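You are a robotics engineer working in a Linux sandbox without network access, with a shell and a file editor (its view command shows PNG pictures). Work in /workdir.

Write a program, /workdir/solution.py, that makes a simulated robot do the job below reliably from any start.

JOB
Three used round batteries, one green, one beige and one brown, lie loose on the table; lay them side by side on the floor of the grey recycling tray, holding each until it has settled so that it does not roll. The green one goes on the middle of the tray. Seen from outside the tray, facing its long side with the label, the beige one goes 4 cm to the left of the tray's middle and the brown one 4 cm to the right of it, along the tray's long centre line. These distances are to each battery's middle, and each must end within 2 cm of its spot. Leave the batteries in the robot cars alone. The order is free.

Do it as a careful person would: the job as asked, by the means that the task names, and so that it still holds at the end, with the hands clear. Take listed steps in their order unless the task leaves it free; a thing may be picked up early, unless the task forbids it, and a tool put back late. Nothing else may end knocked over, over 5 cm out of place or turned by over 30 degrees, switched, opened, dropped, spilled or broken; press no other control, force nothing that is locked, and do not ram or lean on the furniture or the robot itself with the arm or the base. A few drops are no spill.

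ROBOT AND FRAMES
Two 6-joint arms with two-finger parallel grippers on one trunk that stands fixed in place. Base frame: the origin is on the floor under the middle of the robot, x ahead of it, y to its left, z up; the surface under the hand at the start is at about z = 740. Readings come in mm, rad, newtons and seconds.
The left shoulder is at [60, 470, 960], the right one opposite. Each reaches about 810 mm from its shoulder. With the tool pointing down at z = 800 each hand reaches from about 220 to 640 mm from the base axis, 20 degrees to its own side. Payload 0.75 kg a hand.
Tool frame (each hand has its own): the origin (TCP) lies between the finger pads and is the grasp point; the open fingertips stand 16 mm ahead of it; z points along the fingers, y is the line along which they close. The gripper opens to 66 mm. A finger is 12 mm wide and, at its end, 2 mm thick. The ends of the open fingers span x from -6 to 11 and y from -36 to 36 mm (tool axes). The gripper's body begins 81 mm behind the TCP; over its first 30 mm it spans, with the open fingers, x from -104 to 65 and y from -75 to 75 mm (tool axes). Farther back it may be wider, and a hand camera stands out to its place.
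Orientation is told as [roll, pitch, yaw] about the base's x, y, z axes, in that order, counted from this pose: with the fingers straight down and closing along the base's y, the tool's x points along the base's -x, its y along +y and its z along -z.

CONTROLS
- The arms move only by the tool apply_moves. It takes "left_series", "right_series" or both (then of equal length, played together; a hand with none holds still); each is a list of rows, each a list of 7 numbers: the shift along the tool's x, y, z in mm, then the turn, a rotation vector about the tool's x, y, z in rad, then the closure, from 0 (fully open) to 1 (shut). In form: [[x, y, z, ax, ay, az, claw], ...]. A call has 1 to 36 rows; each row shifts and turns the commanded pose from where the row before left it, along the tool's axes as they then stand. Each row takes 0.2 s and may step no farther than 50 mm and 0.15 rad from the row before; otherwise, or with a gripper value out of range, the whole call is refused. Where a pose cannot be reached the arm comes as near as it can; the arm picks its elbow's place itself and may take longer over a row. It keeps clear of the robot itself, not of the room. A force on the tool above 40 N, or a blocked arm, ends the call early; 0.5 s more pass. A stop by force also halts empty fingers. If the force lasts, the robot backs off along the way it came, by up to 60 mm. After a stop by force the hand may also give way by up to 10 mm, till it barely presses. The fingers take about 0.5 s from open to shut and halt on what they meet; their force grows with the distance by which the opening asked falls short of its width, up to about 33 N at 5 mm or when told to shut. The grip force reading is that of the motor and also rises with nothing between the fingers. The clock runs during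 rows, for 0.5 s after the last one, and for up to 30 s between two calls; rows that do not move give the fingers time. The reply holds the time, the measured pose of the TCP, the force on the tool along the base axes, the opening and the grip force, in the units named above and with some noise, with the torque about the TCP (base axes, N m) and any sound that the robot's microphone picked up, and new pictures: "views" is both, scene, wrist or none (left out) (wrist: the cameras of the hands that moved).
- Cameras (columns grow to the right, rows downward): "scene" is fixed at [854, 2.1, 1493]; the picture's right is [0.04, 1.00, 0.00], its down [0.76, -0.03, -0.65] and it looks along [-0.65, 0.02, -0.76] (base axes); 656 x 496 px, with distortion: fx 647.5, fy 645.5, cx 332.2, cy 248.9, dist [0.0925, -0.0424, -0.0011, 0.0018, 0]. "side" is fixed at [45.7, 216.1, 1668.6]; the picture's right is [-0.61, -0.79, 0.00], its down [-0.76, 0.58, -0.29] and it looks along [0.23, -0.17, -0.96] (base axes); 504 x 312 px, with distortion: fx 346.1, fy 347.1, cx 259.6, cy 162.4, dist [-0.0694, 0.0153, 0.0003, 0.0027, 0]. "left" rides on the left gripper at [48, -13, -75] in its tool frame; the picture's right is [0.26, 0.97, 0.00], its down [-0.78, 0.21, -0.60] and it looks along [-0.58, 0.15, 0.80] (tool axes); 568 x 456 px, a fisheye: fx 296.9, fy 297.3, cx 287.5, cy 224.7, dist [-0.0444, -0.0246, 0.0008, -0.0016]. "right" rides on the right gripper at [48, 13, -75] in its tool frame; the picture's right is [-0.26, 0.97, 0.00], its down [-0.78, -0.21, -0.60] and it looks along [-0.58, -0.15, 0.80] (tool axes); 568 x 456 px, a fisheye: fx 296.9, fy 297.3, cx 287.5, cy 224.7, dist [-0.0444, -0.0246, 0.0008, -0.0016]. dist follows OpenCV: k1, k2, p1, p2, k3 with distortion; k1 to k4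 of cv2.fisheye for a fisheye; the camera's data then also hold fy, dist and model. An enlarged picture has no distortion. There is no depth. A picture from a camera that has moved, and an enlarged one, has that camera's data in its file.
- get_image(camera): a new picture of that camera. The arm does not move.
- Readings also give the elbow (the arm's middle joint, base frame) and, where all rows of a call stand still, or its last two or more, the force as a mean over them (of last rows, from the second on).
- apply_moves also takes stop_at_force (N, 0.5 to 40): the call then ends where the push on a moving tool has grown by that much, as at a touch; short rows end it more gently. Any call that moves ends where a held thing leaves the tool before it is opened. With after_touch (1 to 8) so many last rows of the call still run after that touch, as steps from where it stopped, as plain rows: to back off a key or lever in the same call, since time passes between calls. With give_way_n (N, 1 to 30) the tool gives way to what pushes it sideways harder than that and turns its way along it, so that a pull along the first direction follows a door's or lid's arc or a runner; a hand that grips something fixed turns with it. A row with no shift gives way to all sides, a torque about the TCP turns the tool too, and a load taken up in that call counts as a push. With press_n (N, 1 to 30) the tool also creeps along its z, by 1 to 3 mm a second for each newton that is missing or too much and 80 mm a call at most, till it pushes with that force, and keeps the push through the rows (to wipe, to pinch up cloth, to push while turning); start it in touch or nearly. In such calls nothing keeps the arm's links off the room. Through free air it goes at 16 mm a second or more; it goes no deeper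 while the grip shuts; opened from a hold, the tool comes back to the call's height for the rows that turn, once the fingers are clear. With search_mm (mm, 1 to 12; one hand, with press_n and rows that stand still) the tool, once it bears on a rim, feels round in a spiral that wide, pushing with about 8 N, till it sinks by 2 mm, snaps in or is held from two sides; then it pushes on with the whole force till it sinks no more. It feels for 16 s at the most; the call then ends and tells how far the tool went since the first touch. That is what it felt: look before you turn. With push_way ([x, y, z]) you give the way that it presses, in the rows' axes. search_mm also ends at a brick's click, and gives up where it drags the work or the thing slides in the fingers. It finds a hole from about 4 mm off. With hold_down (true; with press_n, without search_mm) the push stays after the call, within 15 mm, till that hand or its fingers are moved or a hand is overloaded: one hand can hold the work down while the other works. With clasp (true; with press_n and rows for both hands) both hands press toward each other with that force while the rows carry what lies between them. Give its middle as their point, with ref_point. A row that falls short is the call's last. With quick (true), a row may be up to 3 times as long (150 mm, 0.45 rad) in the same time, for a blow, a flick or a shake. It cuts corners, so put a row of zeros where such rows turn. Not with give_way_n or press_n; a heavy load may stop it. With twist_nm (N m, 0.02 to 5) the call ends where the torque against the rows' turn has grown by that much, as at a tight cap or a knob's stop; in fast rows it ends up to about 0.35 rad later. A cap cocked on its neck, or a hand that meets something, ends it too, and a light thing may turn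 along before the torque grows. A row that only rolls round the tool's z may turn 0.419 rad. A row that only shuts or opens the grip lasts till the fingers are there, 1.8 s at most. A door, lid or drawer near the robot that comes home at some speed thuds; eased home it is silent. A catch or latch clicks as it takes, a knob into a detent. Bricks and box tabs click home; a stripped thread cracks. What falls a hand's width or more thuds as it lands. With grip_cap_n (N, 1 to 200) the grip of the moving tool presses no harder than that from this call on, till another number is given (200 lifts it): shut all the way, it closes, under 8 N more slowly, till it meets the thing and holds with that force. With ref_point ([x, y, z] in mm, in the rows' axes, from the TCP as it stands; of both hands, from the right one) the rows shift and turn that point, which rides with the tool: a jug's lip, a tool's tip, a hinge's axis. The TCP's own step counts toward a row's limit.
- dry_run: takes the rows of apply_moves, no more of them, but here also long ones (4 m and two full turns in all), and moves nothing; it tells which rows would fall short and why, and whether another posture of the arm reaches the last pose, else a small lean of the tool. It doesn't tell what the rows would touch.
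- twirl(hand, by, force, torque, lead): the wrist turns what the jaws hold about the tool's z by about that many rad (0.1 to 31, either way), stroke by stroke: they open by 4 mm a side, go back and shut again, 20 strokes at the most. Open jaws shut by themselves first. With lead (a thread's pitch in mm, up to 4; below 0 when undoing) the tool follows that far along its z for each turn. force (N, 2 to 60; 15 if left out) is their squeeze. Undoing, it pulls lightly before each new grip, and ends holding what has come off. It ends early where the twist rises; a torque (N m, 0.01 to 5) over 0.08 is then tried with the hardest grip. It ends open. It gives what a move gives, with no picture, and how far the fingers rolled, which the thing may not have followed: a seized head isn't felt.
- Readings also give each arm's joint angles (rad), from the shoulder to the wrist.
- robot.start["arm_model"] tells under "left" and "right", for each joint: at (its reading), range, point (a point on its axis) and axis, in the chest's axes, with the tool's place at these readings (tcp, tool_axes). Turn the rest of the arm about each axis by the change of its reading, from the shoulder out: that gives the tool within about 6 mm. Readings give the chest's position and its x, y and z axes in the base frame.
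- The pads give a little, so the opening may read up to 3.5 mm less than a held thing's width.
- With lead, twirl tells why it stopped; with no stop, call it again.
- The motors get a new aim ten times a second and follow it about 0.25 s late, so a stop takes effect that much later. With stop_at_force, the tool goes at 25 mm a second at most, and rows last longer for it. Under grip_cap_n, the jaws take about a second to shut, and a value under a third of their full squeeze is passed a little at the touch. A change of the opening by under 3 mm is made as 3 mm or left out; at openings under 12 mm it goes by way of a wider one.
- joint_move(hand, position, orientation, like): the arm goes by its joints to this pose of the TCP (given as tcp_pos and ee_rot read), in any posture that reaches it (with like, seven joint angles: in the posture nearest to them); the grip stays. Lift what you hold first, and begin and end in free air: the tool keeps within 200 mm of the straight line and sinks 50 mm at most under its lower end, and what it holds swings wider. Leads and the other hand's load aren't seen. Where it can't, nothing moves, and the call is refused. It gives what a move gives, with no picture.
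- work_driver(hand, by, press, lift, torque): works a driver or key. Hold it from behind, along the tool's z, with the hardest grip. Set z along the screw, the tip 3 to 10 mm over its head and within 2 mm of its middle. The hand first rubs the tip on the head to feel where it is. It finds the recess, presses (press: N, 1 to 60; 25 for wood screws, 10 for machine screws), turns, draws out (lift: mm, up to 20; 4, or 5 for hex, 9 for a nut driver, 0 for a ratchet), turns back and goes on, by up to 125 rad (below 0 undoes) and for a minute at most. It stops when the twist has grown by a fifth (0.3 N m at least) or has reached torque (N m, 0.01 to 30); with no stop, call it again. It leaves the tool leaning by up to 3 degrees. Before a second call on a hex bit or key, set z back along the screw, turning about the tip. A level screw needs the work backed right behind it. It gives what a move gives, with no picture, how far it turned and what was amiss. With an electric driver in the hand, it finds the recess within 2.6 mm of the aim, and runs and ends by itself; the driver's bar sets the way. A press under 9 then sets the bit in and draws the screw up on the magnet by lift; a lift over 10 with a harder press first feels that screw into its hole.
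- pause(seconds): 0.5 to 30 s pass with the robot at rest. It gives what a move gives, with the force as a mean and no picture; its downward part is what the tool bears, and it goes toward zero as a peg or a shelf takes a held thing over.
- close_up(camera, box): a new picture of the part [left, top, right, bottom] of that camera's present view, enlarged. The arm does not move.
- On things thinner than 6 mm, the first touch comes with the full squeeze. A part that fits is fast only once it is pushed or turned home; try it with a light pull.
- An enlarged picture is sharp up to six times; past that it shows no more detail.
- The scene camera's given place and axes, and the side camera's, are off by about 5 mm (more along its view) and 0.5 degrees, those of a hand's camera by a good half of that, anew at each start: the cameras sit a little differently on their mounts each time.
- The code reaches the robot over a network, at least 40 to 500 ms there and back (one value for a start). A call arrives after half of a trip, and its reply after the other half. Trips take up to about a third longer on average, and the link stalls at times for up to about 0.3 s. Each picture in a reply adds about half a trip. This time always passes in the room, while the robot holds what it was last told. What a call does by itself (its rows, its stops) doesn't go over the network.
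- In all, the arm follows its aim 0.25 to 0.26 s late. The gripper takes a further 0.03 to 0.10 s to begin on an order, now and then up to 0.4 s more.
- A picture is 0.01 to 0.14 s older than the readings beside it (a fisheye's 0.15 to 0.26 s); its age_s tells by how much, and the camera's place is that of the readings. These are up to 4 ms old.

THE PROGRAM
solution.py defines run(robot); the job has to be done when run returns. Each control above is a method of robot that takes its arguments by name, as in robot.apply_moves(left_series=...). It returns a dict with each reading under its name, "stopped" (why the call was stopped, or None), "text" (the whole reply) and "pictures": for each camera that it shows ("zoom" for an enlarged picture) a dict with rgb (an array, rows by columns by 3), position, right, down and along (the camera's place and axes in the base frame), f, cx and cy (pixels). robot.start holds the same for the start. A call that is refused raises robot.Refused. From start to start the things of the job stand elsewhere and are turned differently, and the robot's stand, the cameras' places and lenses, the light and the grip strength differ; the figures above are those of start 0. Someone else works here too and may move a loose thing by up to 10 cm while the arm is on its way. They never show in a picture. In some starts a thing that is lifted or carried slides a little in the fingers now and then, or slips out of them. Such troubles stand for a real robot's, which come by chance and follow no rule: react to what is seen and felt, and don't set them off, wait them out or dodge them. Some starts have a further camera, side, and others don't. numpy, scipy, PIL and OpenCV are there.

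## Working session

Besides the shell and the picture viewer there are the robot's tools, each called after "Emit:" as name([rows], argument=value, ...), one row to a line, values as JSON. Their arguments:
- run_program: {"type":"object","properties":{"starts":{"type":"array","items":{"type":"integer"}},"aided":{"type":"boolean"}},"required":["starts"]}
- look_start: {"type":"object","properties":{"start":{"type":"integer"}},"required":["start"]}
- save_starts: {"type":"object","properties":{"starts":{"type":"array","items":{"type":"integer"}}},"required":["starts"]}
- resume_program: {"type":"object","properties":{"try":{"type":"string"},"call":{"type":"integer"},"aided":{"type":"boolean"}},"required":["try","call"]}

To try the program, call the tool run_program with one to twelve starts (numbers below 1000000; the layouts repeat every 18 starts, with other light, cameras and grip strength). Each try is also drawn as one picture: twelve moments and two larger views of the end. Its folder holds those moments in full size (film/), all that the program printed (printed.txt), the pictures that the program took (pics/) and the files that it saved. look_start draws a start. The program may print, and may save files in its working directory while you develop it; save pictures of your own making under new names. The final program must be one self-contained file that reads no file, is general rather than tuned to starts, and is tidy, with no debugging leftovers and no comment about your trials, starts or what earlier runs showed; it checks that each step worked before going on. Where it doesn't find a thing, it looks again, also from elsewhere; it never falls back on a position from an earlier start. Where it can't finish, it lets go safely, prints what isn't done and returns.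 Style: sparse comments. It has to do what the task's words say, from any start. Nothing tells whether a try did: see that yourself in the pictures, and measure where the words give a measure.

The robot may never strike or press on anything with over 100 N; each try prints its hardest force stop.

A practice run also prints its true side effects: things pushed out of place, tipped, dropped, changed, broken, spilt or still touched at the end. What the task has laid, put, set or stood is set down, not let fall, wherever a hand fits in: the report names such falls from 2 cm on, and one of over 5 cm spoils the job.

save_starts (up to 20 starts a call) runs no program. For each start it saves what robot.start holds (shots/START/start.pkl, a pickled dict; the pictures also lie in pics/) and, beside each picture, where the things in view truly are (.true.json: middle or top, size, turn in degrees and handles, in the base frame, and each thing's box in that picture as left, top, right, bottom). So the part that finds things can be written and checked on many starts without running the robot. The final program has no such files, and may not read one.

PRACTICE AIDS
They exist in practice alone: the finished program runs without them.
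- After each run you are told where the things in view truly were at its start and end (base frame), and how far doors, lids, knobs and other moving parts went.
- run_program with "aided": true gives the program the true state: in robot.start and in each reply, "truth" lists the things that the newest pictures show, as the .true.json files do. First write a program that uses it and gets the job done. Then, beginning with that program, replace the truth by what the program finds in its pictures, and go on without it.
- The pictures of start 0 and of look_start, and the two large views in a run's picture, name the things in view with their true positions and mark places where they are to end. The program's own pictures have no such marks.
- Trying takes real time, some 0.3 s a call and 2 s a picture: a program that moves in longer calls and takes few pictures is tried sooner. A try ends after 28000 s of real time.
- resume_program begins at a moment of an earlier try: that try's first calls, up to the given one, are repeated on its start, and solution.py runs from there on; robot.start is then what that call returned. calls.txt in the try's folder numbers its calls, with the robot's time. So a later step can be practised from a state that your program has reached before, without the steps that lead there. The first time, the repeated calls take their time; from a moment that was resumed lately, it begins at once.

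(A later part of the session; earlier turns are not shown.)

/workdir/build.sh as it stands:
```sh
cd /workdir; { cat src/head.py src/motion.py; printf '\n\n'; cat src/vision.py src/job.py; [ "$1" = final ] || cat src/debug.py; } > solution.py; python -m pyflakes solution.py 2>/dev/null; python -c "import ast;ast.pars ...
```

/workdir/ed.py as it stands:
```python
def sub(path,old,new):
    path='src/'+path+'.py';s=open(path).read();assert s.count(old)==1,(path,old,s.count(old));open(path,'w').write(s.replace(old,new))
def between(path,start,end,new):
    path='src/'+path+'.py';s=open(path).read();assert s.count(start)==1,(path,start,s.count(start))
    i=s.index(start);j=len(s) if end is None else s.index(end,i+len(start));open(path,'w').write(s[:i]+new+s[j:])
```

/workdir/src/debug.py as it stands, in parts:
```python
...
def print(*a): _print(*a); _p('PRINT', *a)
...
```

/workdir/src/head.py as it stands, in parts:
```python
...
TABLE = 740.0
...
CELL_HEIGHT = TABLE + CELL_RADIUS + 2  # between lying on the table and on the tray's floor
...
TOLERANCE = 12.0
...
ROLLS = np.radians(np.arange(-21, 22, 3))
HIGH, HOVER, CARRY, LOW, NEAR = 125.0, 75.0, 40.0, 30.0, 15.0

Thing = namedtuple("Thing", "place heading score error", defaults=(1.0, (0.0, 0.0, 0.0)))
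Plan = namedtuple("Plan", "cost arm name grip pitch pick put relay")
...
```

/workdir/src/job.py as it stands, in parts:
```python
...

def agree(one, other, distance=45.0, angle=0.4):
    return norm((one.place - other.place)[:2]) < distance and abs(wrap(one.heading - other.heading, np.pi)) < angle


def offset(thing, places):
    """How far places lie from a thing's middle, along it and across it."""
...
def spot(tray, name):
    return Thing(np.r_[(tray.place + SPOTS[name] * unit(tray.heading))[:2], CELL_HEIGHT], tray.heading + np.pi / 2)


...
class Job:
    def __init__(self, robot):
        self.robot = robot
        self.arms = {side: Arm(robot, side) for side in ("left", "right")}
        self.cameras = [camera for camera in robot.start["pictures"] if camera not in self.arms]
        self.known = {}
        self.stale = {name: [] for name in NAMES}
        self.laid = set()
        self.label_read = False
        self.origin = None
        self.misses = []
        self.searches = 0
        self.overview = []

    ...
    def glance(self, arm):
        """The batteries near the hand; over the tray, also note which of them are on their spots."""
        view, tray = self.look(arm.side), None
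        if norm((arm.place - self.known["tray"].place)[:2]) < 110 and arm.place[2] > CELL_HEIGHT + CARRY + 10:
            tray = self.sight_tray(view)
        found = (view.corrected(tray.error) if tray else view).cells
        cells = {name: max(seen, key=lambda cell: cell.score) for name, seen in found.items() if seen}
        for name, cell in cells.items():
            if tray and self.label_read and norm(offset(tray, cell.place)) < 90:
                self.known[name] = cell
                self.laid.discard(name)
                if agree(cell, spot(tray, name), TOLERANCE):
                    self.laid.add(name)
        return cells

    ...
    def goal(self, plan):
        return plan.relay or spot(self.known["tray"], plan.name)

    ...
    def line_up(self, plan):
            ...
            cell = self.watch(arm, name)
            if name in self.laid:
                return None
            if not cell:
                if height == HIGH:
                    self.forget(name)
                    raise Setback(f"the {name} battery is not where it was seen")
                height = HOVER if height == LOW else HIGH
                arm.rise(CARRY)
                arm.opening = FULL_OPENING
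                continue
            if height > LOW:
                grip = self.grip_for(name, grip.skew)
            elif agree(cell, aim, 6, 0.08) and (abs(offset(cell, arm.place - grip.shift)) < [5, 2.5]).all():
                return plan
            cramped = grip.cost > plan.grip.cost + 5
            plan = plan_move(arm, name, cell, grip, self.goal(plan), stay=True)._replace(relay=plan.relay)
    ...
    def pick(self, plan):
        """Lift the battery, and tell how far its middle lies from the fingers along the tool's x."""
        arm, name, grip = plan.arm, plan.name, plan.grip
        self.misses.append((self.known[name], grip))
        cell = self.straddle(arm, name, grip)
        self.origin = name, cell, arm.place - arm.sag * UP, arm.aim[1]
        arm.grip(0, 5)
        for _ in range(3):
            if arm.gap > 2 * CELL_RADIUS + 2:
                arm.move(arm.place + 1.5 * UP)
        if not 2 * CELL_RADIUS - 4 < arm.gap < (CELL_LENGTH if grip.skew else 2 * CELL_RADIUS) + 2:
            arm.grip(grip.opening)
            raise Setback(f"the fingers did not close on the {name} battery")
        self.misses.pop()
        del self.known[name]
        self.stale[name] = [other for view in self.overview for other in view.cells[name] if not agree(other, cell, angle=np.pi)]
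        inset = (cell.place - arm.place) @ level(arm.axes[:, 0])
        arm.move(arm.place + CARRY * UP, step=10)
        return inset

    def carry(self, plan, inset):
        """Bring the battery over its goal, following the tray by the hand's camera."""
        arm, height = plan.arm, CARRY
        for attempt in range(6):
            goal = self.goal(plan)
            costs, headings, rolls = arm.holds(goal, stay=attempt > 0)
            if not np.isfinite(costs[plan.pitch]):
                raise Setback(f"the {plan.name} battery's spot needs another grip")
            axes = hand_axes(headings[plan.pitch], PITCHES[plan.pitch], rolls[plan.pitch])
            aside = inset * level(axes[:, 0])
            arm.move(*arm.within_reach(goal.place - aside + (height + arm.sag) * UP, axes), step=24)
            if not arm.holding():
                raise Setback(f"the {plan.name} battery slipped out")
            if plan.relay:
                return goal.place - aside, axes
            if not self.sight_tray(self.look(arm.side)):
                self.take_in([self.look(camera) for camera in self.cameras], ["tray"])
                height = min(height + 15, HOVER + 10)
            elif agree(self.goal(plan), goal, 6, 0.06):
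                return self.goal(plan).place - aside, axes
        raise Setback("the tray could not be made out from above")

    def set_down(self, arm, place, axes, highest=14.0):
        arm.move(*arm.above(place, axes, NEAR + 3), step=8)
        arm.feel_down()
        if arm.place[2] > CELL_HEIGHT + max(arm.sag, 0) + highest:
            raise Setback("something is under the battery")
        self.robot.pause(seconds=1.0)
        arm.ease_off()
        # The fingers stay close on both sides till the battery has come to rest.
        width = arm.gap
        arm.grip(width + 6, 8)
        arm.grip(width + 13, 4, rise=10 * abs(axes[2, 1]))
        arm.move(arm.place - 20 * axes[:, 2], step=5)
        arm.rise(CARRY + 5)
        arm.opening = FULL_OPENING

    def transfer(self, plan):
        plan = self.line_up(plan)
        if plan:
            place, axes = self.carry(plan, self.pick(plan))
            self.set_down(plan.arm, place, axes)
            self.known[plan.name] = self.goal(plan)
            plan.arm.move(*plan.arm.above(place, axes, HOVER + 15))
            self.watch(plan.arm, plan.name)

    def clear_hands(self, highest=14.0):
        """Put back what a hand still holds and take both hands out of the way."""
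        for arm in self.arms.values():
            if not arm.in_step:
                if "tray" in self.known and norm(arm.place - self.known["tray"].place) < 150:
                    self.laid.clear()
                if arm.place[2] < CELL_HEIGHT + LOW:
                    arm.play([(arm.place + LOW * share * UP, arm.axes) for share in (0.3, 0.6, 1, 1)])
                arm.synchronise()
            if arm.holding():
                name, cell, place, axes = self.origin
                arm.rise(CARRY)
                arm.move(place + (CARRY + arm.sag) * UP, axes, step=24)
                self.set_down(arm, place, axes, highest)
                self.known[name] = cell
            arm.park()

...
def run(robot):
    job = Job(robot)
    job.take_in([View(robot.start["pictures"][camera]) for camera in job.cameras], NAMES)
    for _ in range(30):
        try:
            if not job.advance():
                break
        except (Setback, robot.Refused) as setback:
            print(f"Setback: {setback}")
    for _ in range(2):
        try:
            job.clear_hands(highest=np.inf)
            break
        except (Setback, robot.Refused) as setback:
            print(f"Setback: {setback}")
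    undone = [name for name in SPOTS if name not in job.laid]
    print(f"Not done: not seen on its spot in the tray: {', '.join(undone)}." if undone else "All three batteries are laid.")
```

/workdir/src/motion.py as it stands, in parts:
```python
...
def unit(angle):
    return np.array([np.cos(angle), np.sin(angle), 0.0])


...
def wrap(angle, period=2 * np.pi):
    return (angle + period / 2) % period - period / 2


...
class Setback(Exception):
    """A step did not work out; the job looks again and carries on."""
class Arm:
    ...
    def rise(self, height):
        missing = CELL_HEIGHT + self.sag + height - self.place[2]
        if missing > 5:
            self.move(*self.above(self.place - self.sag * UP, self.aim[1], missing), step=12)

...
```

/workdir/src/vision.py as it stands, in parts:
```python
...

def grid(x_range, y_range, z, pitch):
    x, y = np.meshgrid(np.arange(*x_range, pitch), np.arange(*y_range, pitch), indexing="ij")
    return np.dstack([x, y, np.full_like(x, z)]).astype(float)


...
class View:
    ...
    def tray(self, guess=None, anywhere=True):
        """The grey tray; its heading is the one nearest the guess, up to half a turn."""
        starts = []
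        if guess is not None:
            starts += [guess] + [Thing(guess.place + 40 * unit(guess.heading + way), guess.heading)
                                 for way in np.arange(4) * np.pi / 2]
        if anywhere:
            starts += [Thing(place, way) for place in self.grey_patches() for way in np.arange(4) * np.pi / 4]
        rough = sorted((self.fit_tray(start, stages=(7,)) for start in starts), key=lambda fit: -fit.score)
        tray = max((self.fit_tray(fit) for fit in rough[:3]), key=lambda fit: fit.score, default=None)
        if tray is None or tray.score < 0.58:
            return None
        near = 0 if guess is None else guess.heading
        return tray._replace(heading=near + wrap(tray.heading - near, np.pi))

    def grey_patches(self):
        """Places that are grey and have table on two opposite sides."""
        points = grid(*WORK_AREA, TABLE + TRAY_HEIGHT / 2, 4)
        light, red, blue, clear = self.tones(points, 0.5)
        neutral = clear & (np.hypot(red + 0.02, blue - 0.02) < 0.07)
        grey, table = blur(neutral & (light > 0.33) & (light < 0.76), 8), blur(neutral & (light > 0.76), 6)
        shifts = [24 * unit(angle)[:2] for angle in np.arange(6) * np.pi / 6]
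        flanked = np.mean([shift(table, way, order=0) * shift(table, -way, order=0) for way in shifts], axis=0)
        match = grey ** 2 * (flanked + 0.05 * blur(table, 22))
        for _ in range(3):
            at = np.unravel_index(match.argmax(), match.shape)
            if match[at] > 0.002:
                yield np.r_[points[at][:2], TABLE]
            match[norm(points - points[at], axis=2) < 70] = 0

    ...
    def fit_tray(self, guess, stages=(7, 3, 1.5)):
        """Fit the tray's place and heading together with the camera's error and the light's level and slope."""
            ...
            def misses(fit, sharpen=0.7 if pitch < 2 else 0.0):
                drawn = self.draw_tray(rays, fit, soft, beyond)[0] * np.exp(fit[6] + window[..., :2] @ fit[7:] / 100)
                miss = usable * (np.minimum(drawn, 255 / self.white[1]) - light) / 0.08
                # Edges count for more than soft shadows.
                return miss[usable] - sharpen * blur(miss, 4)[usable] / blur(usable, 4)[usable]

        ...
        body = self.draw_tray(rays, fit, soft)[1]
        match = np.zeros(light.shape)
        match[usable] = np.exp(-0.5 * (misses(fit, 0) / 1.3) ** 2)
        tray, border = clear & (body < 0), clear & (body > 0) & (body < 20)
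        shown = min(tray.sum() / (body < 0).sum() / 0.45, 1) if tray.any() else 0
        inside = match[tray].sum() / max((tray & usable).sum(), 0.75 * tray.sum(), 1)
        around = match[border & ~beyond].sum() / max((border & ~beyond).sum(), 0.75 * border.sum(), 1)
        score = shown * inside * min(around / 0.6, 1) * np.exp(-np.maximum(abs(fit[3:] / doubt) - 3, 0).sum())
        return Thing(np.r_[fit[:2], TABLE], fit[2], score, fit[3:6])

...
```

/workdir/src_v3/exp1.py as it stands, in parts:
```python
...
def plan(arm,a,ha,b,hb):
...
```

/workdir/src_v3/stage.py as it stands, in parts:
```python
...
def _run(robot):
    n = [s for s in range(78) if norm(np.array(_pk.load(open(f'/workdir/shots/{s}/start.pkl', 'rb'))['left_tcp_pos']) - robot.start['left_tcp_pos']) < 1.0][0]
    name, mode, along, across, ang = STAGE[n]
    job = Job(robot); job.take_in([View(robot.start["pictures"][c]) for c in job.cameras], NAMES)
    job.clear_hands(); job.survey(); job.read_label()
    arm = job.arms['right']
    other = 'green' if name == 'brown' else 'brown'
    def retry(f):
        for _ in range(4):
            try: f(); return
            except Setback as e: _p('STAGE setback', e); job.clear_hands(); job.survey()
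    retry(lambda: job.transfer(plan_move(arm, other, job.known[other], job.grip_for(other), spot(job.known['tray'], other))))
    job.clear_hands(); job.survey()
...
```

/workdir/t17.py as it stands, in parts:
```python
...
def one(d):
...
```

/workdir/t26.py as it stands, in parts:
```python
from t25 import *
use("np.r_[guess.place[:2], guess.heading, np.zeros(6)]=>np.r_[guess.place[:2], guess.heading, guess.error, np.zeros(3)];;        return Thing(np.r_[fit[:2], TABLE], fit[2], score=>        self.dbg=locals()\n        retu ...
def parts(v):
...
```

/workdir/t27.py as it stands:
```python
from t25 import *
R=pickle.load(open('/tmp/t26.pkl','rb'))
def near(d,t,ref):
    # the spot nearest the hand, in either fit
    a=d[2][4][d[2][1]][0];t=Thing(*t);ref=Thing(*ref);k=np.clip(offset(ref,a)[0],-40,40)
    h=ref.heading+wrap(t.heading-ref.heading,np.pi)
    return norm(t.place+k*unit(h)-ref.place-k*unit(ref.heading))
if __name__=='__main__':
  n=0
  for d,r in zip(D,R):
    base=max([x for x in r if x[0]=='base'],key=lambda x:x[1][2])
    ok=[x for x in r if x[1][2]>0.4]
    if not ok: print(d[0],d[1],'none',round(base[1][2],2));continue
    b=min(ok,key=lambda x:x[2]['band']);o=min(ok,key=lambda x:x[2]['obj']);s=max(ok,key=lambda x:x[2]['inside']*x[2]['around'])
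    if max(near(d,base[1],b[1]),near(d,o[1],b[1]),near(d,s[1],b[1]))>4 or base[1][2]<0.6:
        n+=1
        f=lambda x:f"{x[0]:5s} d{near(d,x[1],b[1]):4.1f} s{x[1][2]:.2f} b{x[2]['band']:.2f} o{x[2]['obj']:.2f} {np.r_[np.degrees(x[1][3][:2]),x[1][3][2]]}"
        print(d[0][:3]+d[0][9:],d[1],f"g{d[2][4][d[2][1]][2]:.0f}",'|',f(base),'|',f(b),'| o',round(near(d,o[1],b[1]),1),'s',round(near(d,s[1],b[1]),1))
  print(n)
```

View /tmp/a.png

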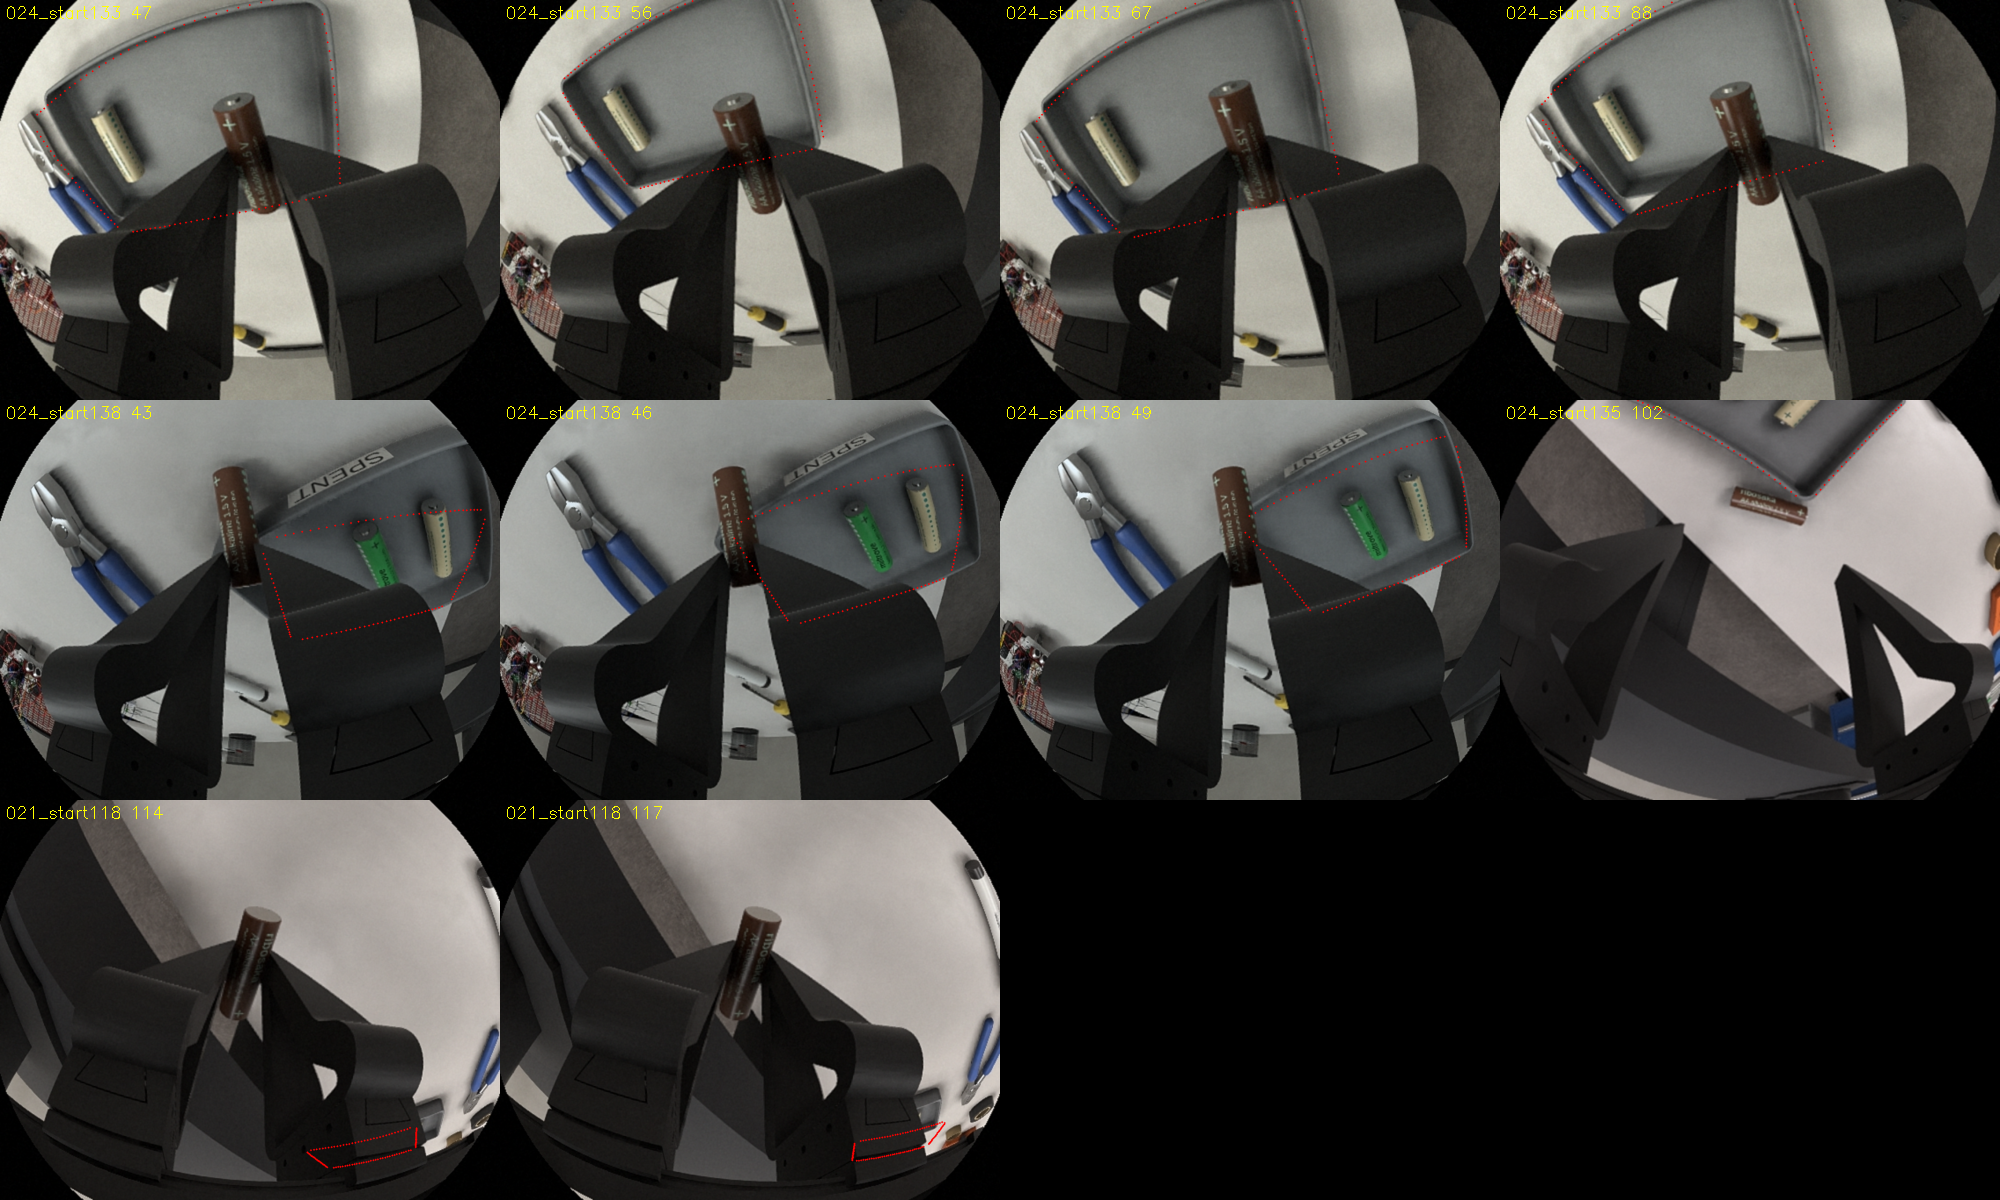

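```bash
cd /workdir && export OMP_NUM_THREADS=1 OPENBLAS_NUM_THREADS=1 && rm -rf src_v4 && cp -r src src_v4 && python - <<'EOF'
from ed import *
sub('head','''"place heading score error", defaults=(1.0, (0.0, 0.0, 0.0)))''','''"place heading score error misfit", defaults=(1.0, (0.0, 0.0, 0.0), 0.0))''')
between('vision','''        starts = []
        if guess is not None:''','''    def grey_patches''','''        def around(thing, distance):
            return [thing._replace(place=thing.place + distance * unit(thing.heading + way * np.pi / 2)) for way in range(4)]

        starts = [] if guess is None else [Thing(*start[:2]) for start in [guess] + around(guess, 40)]
        if anywhere:
            starts += [Thing(place, way) for place in self.grey_patches() for way in np.arange(4) * np.pi / 4]
        rough = sorted((self.fit_tray(start, stages=(7,)) for start in starts), key=lambda fit: -fit.score)
        fits = [self.fit_tray(Thing(*fit[:2])) for fit in rough[:3]]
        tray = max(fits, key=lambda fit: fit.score, default=None)
        if tray is None or tray.score < (0.5 if guess and agree(tray, guess, 25, 0.15) else 0.58):
            return None
        if self.arm is not None:
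            # Shadows can hold a fit beside the true edges.
            fits += [self.fit_tray(start, stages=(3, 1.5)) for start in around(tray, 7)]
            tray = min((fit for fit in fits if fit.score > tray.score - 0.1), key=lambda fit: fit.misfit)
        near = 0 if guess is None else guess.heading
        return tray._replace(heading=near + wrap(tray.heading - near, np.pi))

''')
sub('vision','np.r_[guess.place[:2], guess.heading, np.zeros(6)]','np.r_[guess.place[:2], guess.heading, guess.error, np.zeros(3)]')
sub('vision','''        return Thing(np.r_[fit[:2], TABLE], fit[2], score, fit[3:6])''','''        misfit = np.log1p(misses(fit) ** 2 / pitch).sum() / max(usable.sum(), 1)
        return Thing(np.r_[fit[:2], TABLE], fit[2], score, fit[3:6], misfit)''')
sub('job','''def agree(one, other, distance=45.0, angle=0.4):
    return norm((one.place - other.place)[:2]) < distance and abs(wrap(one.heading - other.heading, np.pi)) < angle


''','')
sub('vision','''def grid(x_range''','''def agree(one, other, distance=45.0, angle=0.4):
    return norm((one.place - other.place)[:2]) < distance and abs(wrap(one.heading - other.heading, np.pi)) < angle


def grid(x_range''')
EOF
head -20 tv.py; time python t17.py 'if self.arm is not None:
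            # Sh=>if 0:
            # Sh' '' 'for start in around(tray, 7)]=>for start in []]'; python t19.py 'if self.arm is not None:
            # Sh=>if 0:
            # Sh' '' 'for start in around(tray, 7)]=>for start in []]'
```

```text
import pickle,sys,time,types
exec(open('src/head.py').read()+open('src/motion.py').read()+open('src/vision.py').read())
from ov import truth
np.set_printoptions(precision=1,suppress=True,linewidth=200)
def named(T):
    B={('green' if t['name'][0]=='r' else 'beige' if t['centre'][1]>100 else 'brown'):t for t in T if t['name'] in('alkaline battery','rechargeable battery')}
    return B,[t for t in T if t['name']=='grey recycling tray'][0]
def views(s):
    d=pickle.load(open(f'shots/{s}/start.pkl','rb'));rb=types.SimpleNamespace(start=d)
    return {c:View(p,Arm(rb,c) if c in('left','right') else None) for c,p in d['pictures'].items()}
def best(v): return {n:max(l,key=lambda c:c.score) for n,l in v.cells.items() if l}
def one(s):
    B,tr=named(truth(s));out=[]
    for c,v in views(s).items():
        if c in('left','right'): continue
        F=v.cells;t=v.tray()
        for n in B:
            vis=v.sample(np.array([[B[n]['centre']]]))[1].all()
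            for f in F[n]: out.append((s,c,n,norm((f.place-B[n]['centre'])[:2]),np.degrees(wrap(f.heading-np.pi/2,np.pi)),f.score,f.place))
            if vis and not F[n]: out.append((s,c,n,np.nan,np.nan,0,None))
not None:
            # Sh=>if 0:
            # Sh carry n30 lost0 mean [1.8 0.7] sd [2.5 2.9] max 8.4 score 0.79 min 0.61 dz 0.4
not None:
            # Sh=>if 0:
            # Sh hover n39 lost0 mean [1.3 0.1] sd [1.2 0.9] max 4.5 score 0.81 min 0.71 dz 0.5
    [('3', 43, (7.4), (4.0)), ('16', 20, (6.3), (5.4)), ('16', 19, (4.6), (6.1)), ('6', 26, (-0.7), (7.0))]
 carry n32 lost0 mean [1.8 0.8] sd [2.4 3.4] max 8.3 score 0.80 min 0.65 dz 0.4
 hover n39 lost0 mean [1.4 0.1] sd [1.2 1. ] max 4.5 score 0.81 min 0.71 dz 0.4
    [('16', 20, (6.3), (5.4)), ('3', 43, (7.1), (3.9)), ('7', 34, (2.6), (-7.5)), ('16', 19, (5.2), (6.0))]
for start in around(tray, 7)]=>for start in []] carry n32 lost0 mean [1.6 1.2] sd [2.6 3. ] max 8.4 score 0.79 min 0.60 dz 0.3
for start in around(tray, 7)]=>for start in []] hover n39 lost0 mean [1.4 0.1] sd [1.2 1. ] max 4.5 score 0.81 min 0.71 dz 0.5
    [('3', 43, (7.4), (4.0)), ('16', 20, (6.3), (5.4)), ('16', 19, (4.6), (6.1)), ('6', 38, (7.0), (-0.6))]
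            # Sh=>if 0:
            # Sh 30 mean [-0.4 -0.1] sd [3.3 3.2] worst [ 7.4  7.8  8.5  8.6 10.6]
 30 mean [-0.5 -0.1] sd [3.3 3.2] worst [ 7.7  7.8  8.5  8.5 10.6]
rt in around(tray, 7)]=>for start in []] 30 mean [-0.5 -0.1] sd [3.3 3.3] worst [ 7.5  8.   8.5  8.5 10.6]
real	3m22.541s
user	6m15.497s
sys	0m5.116s
```

```bash
cd /workdir && export OMP_NUM_THREADS=1 OPENBLAS_NUM_THREADS=1 && cat > t29.py <<'EOF'
from t27 import *
for name,kinds in (('score',None),('base',('base',)),('again',('base','again')),('zero',('base','zero')),('shift',('base','shift')),('kick',('base','kick'))):
    E=[]
    for d,r in zip(D,R):
        base=max([x for x in r if x[0]=='base'],key=lambda x:x[1][2])
        if base[1][2]<0.5: continue
        ref=min([x for x in r if x[1][2]>base[1][2]-0.1],key=lambda x:x[2]['obj'])
        x=base if not kinds else min([x for x in r if x[0] in kinds and x[1][2]>base[1][2]-0.1],key=lambda x:x[2]['obj'])
        E.append((near(d,x[1],ref[1]),d[0][9:],d[1]))
    E.sort(reverse=True);e=np.array([x[0] for x in E]);print(name,len(e),(e>4).sum(),(e>8).sum(),[(round(float(a)),b,c) for a,b,c in E[:8]])
EOF
python t29.py
```

```text
score 314 21 9 [(20, '135', 27), (18, '138', 49), (18, '135', 29), (18, '135', 10), (18, '135', 12), (18, '135', 40), (17, '135', 38), (13, '135', 25)]
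base 314 8 1 [(18, '138', 49), (6, '23', 45), (6, '133', 56), (6, '19', 40), (5, '131', 32), (4, '138', 46), (4, '118', 95), (4, '135', 89)]
again 314 6 1 [(18, '138', 49), (6, '23', 45), (5, '131', 32), (5, '19', 40), (4, '138', 46), (4, '135', 89), (3, '19', 39), (3, '19', 13)]
zero 314 9 1 [(18, '138', 49), (6, '23', 65), (6, '23', 45), (6, '133', 56), (6, '118', 95), (5, '19', 40), (5, '131', 32), (4, '138', 46)]
shift 314 0 0 [(3, '133', 87), (3, '118', 102), (3, '133', 83), (2, '118', 57), (1, '133', 73), (1, '118', 30), (1, '118', 51), (1, '121', 32)]
kick 314 5 0 [(6, '23', 45), (6, '23', 65), (5, '19', 40), (5, '138', 46), (4, '138', 49), (3, '127', 33), (3, '19', 39), (2, '135', 43)]
```

```bash
cd /workdir && grep -H -B3 -i "left the\|slipped" runs/02*/debug.txt runs/019*/debug.txt | cut -c1-230 | head -70
```

```text
runs/020_start19/debug.txt-[337]   eased [314.5 169.7 748.1] 4 56.5/-2 56.7/-3 57.1/-3
runs/020_start19/debug.txt-[337]   #59 at [314.5 169.7 748.1] err [0. 0. 0.] gap 34 sag -1.0 {'green': '[314.2 168.6] 60d s0.77 off[1.1 0.2]'} {'brown', 'beige'}
runs/020_start19/debug.txt-[339]   shut [314.9 169.4 748.4] gap 13.2
runs/020_start19/debug.txt:[341]   TEXT stopped in row 9 (left hand): the held thing left the tool; the commanded pose is now the measured one
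runs/020_start19/debug.txt:[341] PRINT Setback: the left arm was stopped: stopped in row 9 (left hand): the held thing left the tool; the commanded pose is now the measured one
--
runs/020_start23/debug.txt-[266]   eased [333.7 -66.6 745.9] 4 54.3/-2 54.5/-3 54.9/-4
runs/020_start23/debug.txt-[266]   #38 at [333.7 -66.6 745.9] err [0. 0. 0.] gap 28 sag -3.9 {'green': '[323.6 -59.7] 171d s0.52 off[-11.    5.3]'} {'beige', 'brown'}
runs/020_start23/debug.txt-[268]   shut [334.2 -65.  746.4] gap 12.8
runs/020_start23/debug.txt:[274]   TEXT stopped in row 12 (right hand): the held thing left the tool; the commanded pose is now the measured one
runs/020_start23/debug.txt:[274] PRINT Setback: the right arm was stopped: stopped in row 12 (right hand): the held thing left the tool; the commanded pose is now the measured one
--
runs/024_start133/debug.txt-[75]   eased [283.9 172.  749.1] 4 57.3/-1 57.5/-2 58.1/-3
runs/024_start133/debug.txt-[75]   #17 at [283.9 172.  749.1] err [0. 0. 0.] gap 34 sag -0.1 {'beige': '[282.3 174.6] -158d s0.91 off[-0.6  2.9]'} 
runs/024_start133/debug.txt-[77]   shut [284.3 171.7 749.4] gap 13.0
runs/024_start133/debug.txt:[79]   TEXT stopped in row 6 (left hand): the held thing left the tool; the commanded pose is now the measured one
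runs/024_start133/debug.txt:[79] PRINT Setback: the left arm was stopped: stopped in row 6 (left hand): the held thing left the tool; the commanded pose is now the measured one
--
runs/024_start133/debug.txt-[116]   eased [282.1 172.4 748.7] 2 57.4/3 57.7/-0
runs/024_start133/debug.txt-[116]   #26 at [282.1 172.4 748.7] err [0. 0. 0.] gap 34 sag -0.4 {'beige': '[279. 173.] -158d s0.91 off[-2.7  1.8]'} 
runs/024_start133/debug.txt-[118]   shut [282.1 172.2 748.8] gap 13.0
runs/024_start133/debug.txt:[124]   TEXT stopped in row 14 (left hand): the held thing left the tool; the commanded pose is now the measured one
runs/024_start133/debug.txt:[124] PRINT Setback: the left arm was stopped: stopped in row 14 (left hand): the held thing left the tool; the commanded pose is now the measured one
--
runs/024_start135/debug.txt-[445]   eased [292.3 -14.8 745.5] 6 54.2/-4 54.3/-4 54.5/-5
runs/024_start135/debug.txt-[445]   #61 at [292.3 -14.8 745.5] err [0. 0. 0.] gap 34 sag -3.6 {'brown': '[293.4 -21.2] 93d s0.75 off[6.4 0.7]'} {'beige'}
runs/024_start135/debug.txt-[448]   shut [292.6 -14.6 745.8] gap 12.9
runs/024_start135/debug.txt:[454]   TEXT stopped in row 10 (left hand): the held thing left the tool; the commanded pose is now the measured one
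runs/024_start135/debug.txt:[454] PRINT Setback: the left arm was stopped: stopped in row 10 (left hand): the held thing left the tool; the commanded pose is now the measured one
--
runs/024_start138/debug.txt-[242] FORGET tray [323.8  82.9] -15d s0.81
runs/024_start138/debug.txt-[248]   #52 tray [298.7 136.3] 13d s0.85 [-0.9 -4.  -5.3]
runs/024_start138/debug.txt-[251]   #53 tray [297.2 139.1] 10d s0.85 [ 1.7 -4.  -2.3]
runs/024_start138/debug.txt:[255]   TEXT stopped in row 9 (right hand): the held thing left the tool; the commanded pose is now the measured one
runs/024_start138/debug.txt:[255] PRINT Setback: the right arm was stopped: stopped in row 9 (right hand): the held thing left the tool; the commanded pose is now the measured one
--
runs/019_start1/debug.txt-[116]   eased [456.8 -65.1 752.1] 1 61.1/1
runs/019_start1/debug.txt-[116]   #20 at [456.8 -65.1 752.1] err [0. 0. 0.] gap 36 sag 2.5 {'brown': '[459.8 -67.8] 88d s0.88 off[2.6 3.1]'} {'beige'}
runs/019_start1/debug.txt-[118]   shut [457.1 -64.9 752.4] gap 13.0
runs/019_start1/debug.txt:[120]   TEXT stopped in row 8 (right hand): the held thing left the tool; the commanded pose is now the measured one
runs/019_start1/debug.txt:[120] PRINT Setback: the right arm was stopped: stopped in row 8 (right hand): the held thing left the tool; the commanded pose is now the measured one
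--
runs/019_start1/debug.txt-[231]   eased [ 386.9 -142.4  750.7] 2 59.2/0 59.7/-2
runs/019_start1/debug.txt-[231]   #46 at [ 386.9 -142.4  750.7] err [0. 0. 0.] gap 36 sag 1.1 {'green': '[ 390.  -144.2] 71d s0.87 off[0.7 3.6]'} {'brown', 'beige'}
runs/019_start1/debug.txt-[233]   shut [ 387.2 -142.2  751.2] gap 13.0
runs/019_start1/debug.txt:[236]   TEXT stopped in row 9 (right hand): the held thing left the tool; the commanded pose is now the measured one
runs/019_start1/debug.txt:[236] PRINT Setback: the right arm was stopped: stopped in row 9 (right hand): the held thing left the tool; the commanded pose is now the measured one
--
runs/019_start15/debug.txt-[152]   eased [348.7 -45.6 747.1] 2 55.4/0 56.0/-0
runs/019_start15/debug.txt-[152]   #25 at [348.7 -45.6 747.1] err [0. 0. 0.] gap 30 sag -2.8 {'green': '[346.2 -41.9] 94d s0.66 off[-3.8 -2.2]', 'brown': '[387.8 -12.5] 95d s0.62 off[-29.5  41.9]'} {'beige'}
runs/019_start15/debug.txt-[154]   shut [349.5 -45.6 747.5] gap 12.9
runs/019_start15/debug.txt:[156]   TEXT stopped in row 8 (left hand): the held thing left the tool; the commanded pose is now the measured one
runs/019_start15/debug.txt:[156] PRINT Setback: the left arm was stopped: stopped in row 8 (left hand): the held thing left the tool; the commanded pose is now the measured one
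--
runs/019_start15/debug.txt-[261]   eased [383.8 -16.  748.1] 3 56.5/1 56.8/-0 57.0/-1
runs/019_start15/debug.txt-[261]   #46 at [383.8 -16.  748.1] err [0. 0. 0.] gap 36 sag -2.7 {'brown': '[388.9 -19.5] 95d s0.84 off[3.9 4.8]'} {'beige', 'green'}
runs/019_start15/debug.txt-[263]   shut [384.2 -16.  748.5] gap 12.9
runs/019_start15/debug.txt:[268]   TEXT stopped in row 6 (left hand): the held thing left the tool; the commanded pose is now the measured one
runs/019_start15/debug.txt:[268] PRINT Setback: the left arm was stopped: stopped in row 6 (left hand): the held thing left the tool; the commanded pose is now the measured one
--
runs/019_start3/debug.txt-[63]   eased [ 319.2 -161.2  746.1] 5 54.7/-3 55.0/-4 55.1/-4
runs/019_start3/debug.txt-[63]   #13 at [ 319.2 -161.2  746.1] err [0. 0. 0.] gap 36 sag -2.9 {'green': '[ 319.2 -156.3] 98d s0.70 off[-4.8  0.7]'} 
runs/019_start3/debug.txt-[65]   shut [ 319.9 -161.6  746.5] gap 13.0
runs/019_start3/debug.txt:[68]   TEXT stopped in row 9 (right hand): the held thing left the tool; the commanded pose is now the measured one
runs/019_start3/debug.txt:[68] PRINT Setback: the right arm was stopped: stopped in row 9 (right hand): the held thing left the tool; the commanded pose is now the measured one
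```

```bash
cd /workdir && python - <<'EOF'
from ed import *
sub('head','125.0, 75.0, 40.0, 30.0, 15.0','125.0, 75.0, 55.0, 30.0, 15.0')
sub('job','''        self.laid = set()
''','''        self.settled, self.laid = set(), set()
''')
sub('job','''        self.searches = 0
''','''        self.searches = self.balks = 0
''')
sub('job','arm.place[2] > CELL_HEIGHT + CARRY + 10','arm.place[2] > CELL_HEIGHT + LOW + 20')
sub('job','if agree(cell, spot(tray, name), TOLERANCE):','if name in self.settled and agree(cell, spot(tray, name), TOLERANCE):')
sub('job','''        del self.known[name]
''','''        self.settled.discard(name)
        del self.known[name]
''')
sub('job','agree(self.goal(plan), goal, 6, 0.06)','agree(self.goal(plan), goal, 6 + 2 * attempt, 0.06 + 0.03 * attempt)')
sub('job','height = min(height + 15, HOVER + 10)','height = min(height + 15, HOVER + 10)')
sub('job','def set_down(self, arm, place, axes, highest=14.0):','def set_down(self, arm, place, axes, highest=np.inf):')
sub('job','''            raise Setback("something is under''','''            self.balks += 1
            raise Setback("something is under''')
sub('job','arm.rise(CARRY + 5)','arm.rise(CARRY)')
sub('job','''            self.set_down(plan.arm, place, axes)
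''','''            self.set_down(plan.arm, place, axes, highest=14 + 8 * self.balks)
            self.settled.add(plan.name)
''')
sub('job','def clear_hands(self, highest=14.0):','def clear_hands(self):')
sub('job','self.set_down(arm, place, axes, highest)','self.set_down(arm, place, axes)')
sub('job','job.clear_hands(highest=np.inf)','job.clear_hands()')
EOF
sh build.sh; export OMP_NUM_THREADS=1 OPENBLAS_NUM_THREADS=1; python tv.py 0 78 | tail -20
```

```text
98.5404908657074
['scene'] green 78 err [ 7.2 13.5 19.8] yaw [1.2 3.2 6.1] score [60.4 79.1 87.2] miss []
['scene'] brown 78 err [ 6.9 14.  20.4] yaw [1.7 4.  6.2] score [34.4 71.3 85.6] miss []
    BAD (21, 'scene', 'brown') [150.7 -73.4] 0.48 [ 623.  -127.9  749. ]
['scene'] beige 78 err [ 7.6 13.7 21.4] yaw [2.4 5.1 7.8] score [59.  78.4 85.6] miss []
    BAD (12, 'scene', 'beige') [356.3 -44.4] 0.44 [439.9 547.1 749. ]
    BAD (38, 'scene', 'beige') [328.9 -50.9] 0.47 [407.9 490.6 749. ]
['scene'] tray 78 err [ 7.4 12.5 16. ] yaw [0.3 0.8 1.7] score [62.1 84.2 89.3] miss []
['side'] green 75 err [ 4.4  7.  14.7] yaw [0.4 1.  3.6] score [57.4 75.1 81.2] miss [1, 24, 49]
['side'] brown 72 err [ 4.3  7.4 13.8] yaw [1.4 2.8 4.1] score [32.9 43.1 66.3] miss [16, 31, 33, 45, 46, 60]
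    BAD (69, 'side', 'brown') [176.2  -0.3] 0.47 [219.9  22.9 749. ]
    BAD (72, 'side', 'brown') [ 85.8 -29.2] 0.39 [ 427.4 -183.8  749. ]
    BAD (72, 'side', 'brown') [331.6  41. ] 0.33 [441.9 134.8 749. ]
    BAD (72, 'side', 'brown') [728.8  12.4] 0.41 [551.4 538.8 749. ]
    BAD (75, 'side', 'brown') [408.5  21.4] 0.31 [207.4  33.7 749. ]
['side'] beige 76 err [ 4.2  6.4 15.7] yaw [0.5 1.8 3.4] score [37.9 72.1 80.9] miss [22, 73]
    BAD (20, 'side', 'beige') [317.9 -65.5] 0.37 [401.6 480.7 749. ]
    BAD (48, 'side', 'beige') [336.3 -63.1] 0.38 [445.6 526.5 749. ]
    BAD (55, 'side', 'beige') [183.4 -61.4] 0.33 [503.2 514.6 749. ]
['side'] tray 77 err [ 4.4  7.4 15.2] yaw [0.3 0.6 1.6] score [65.2 86.2 90.3] miss [2]
```

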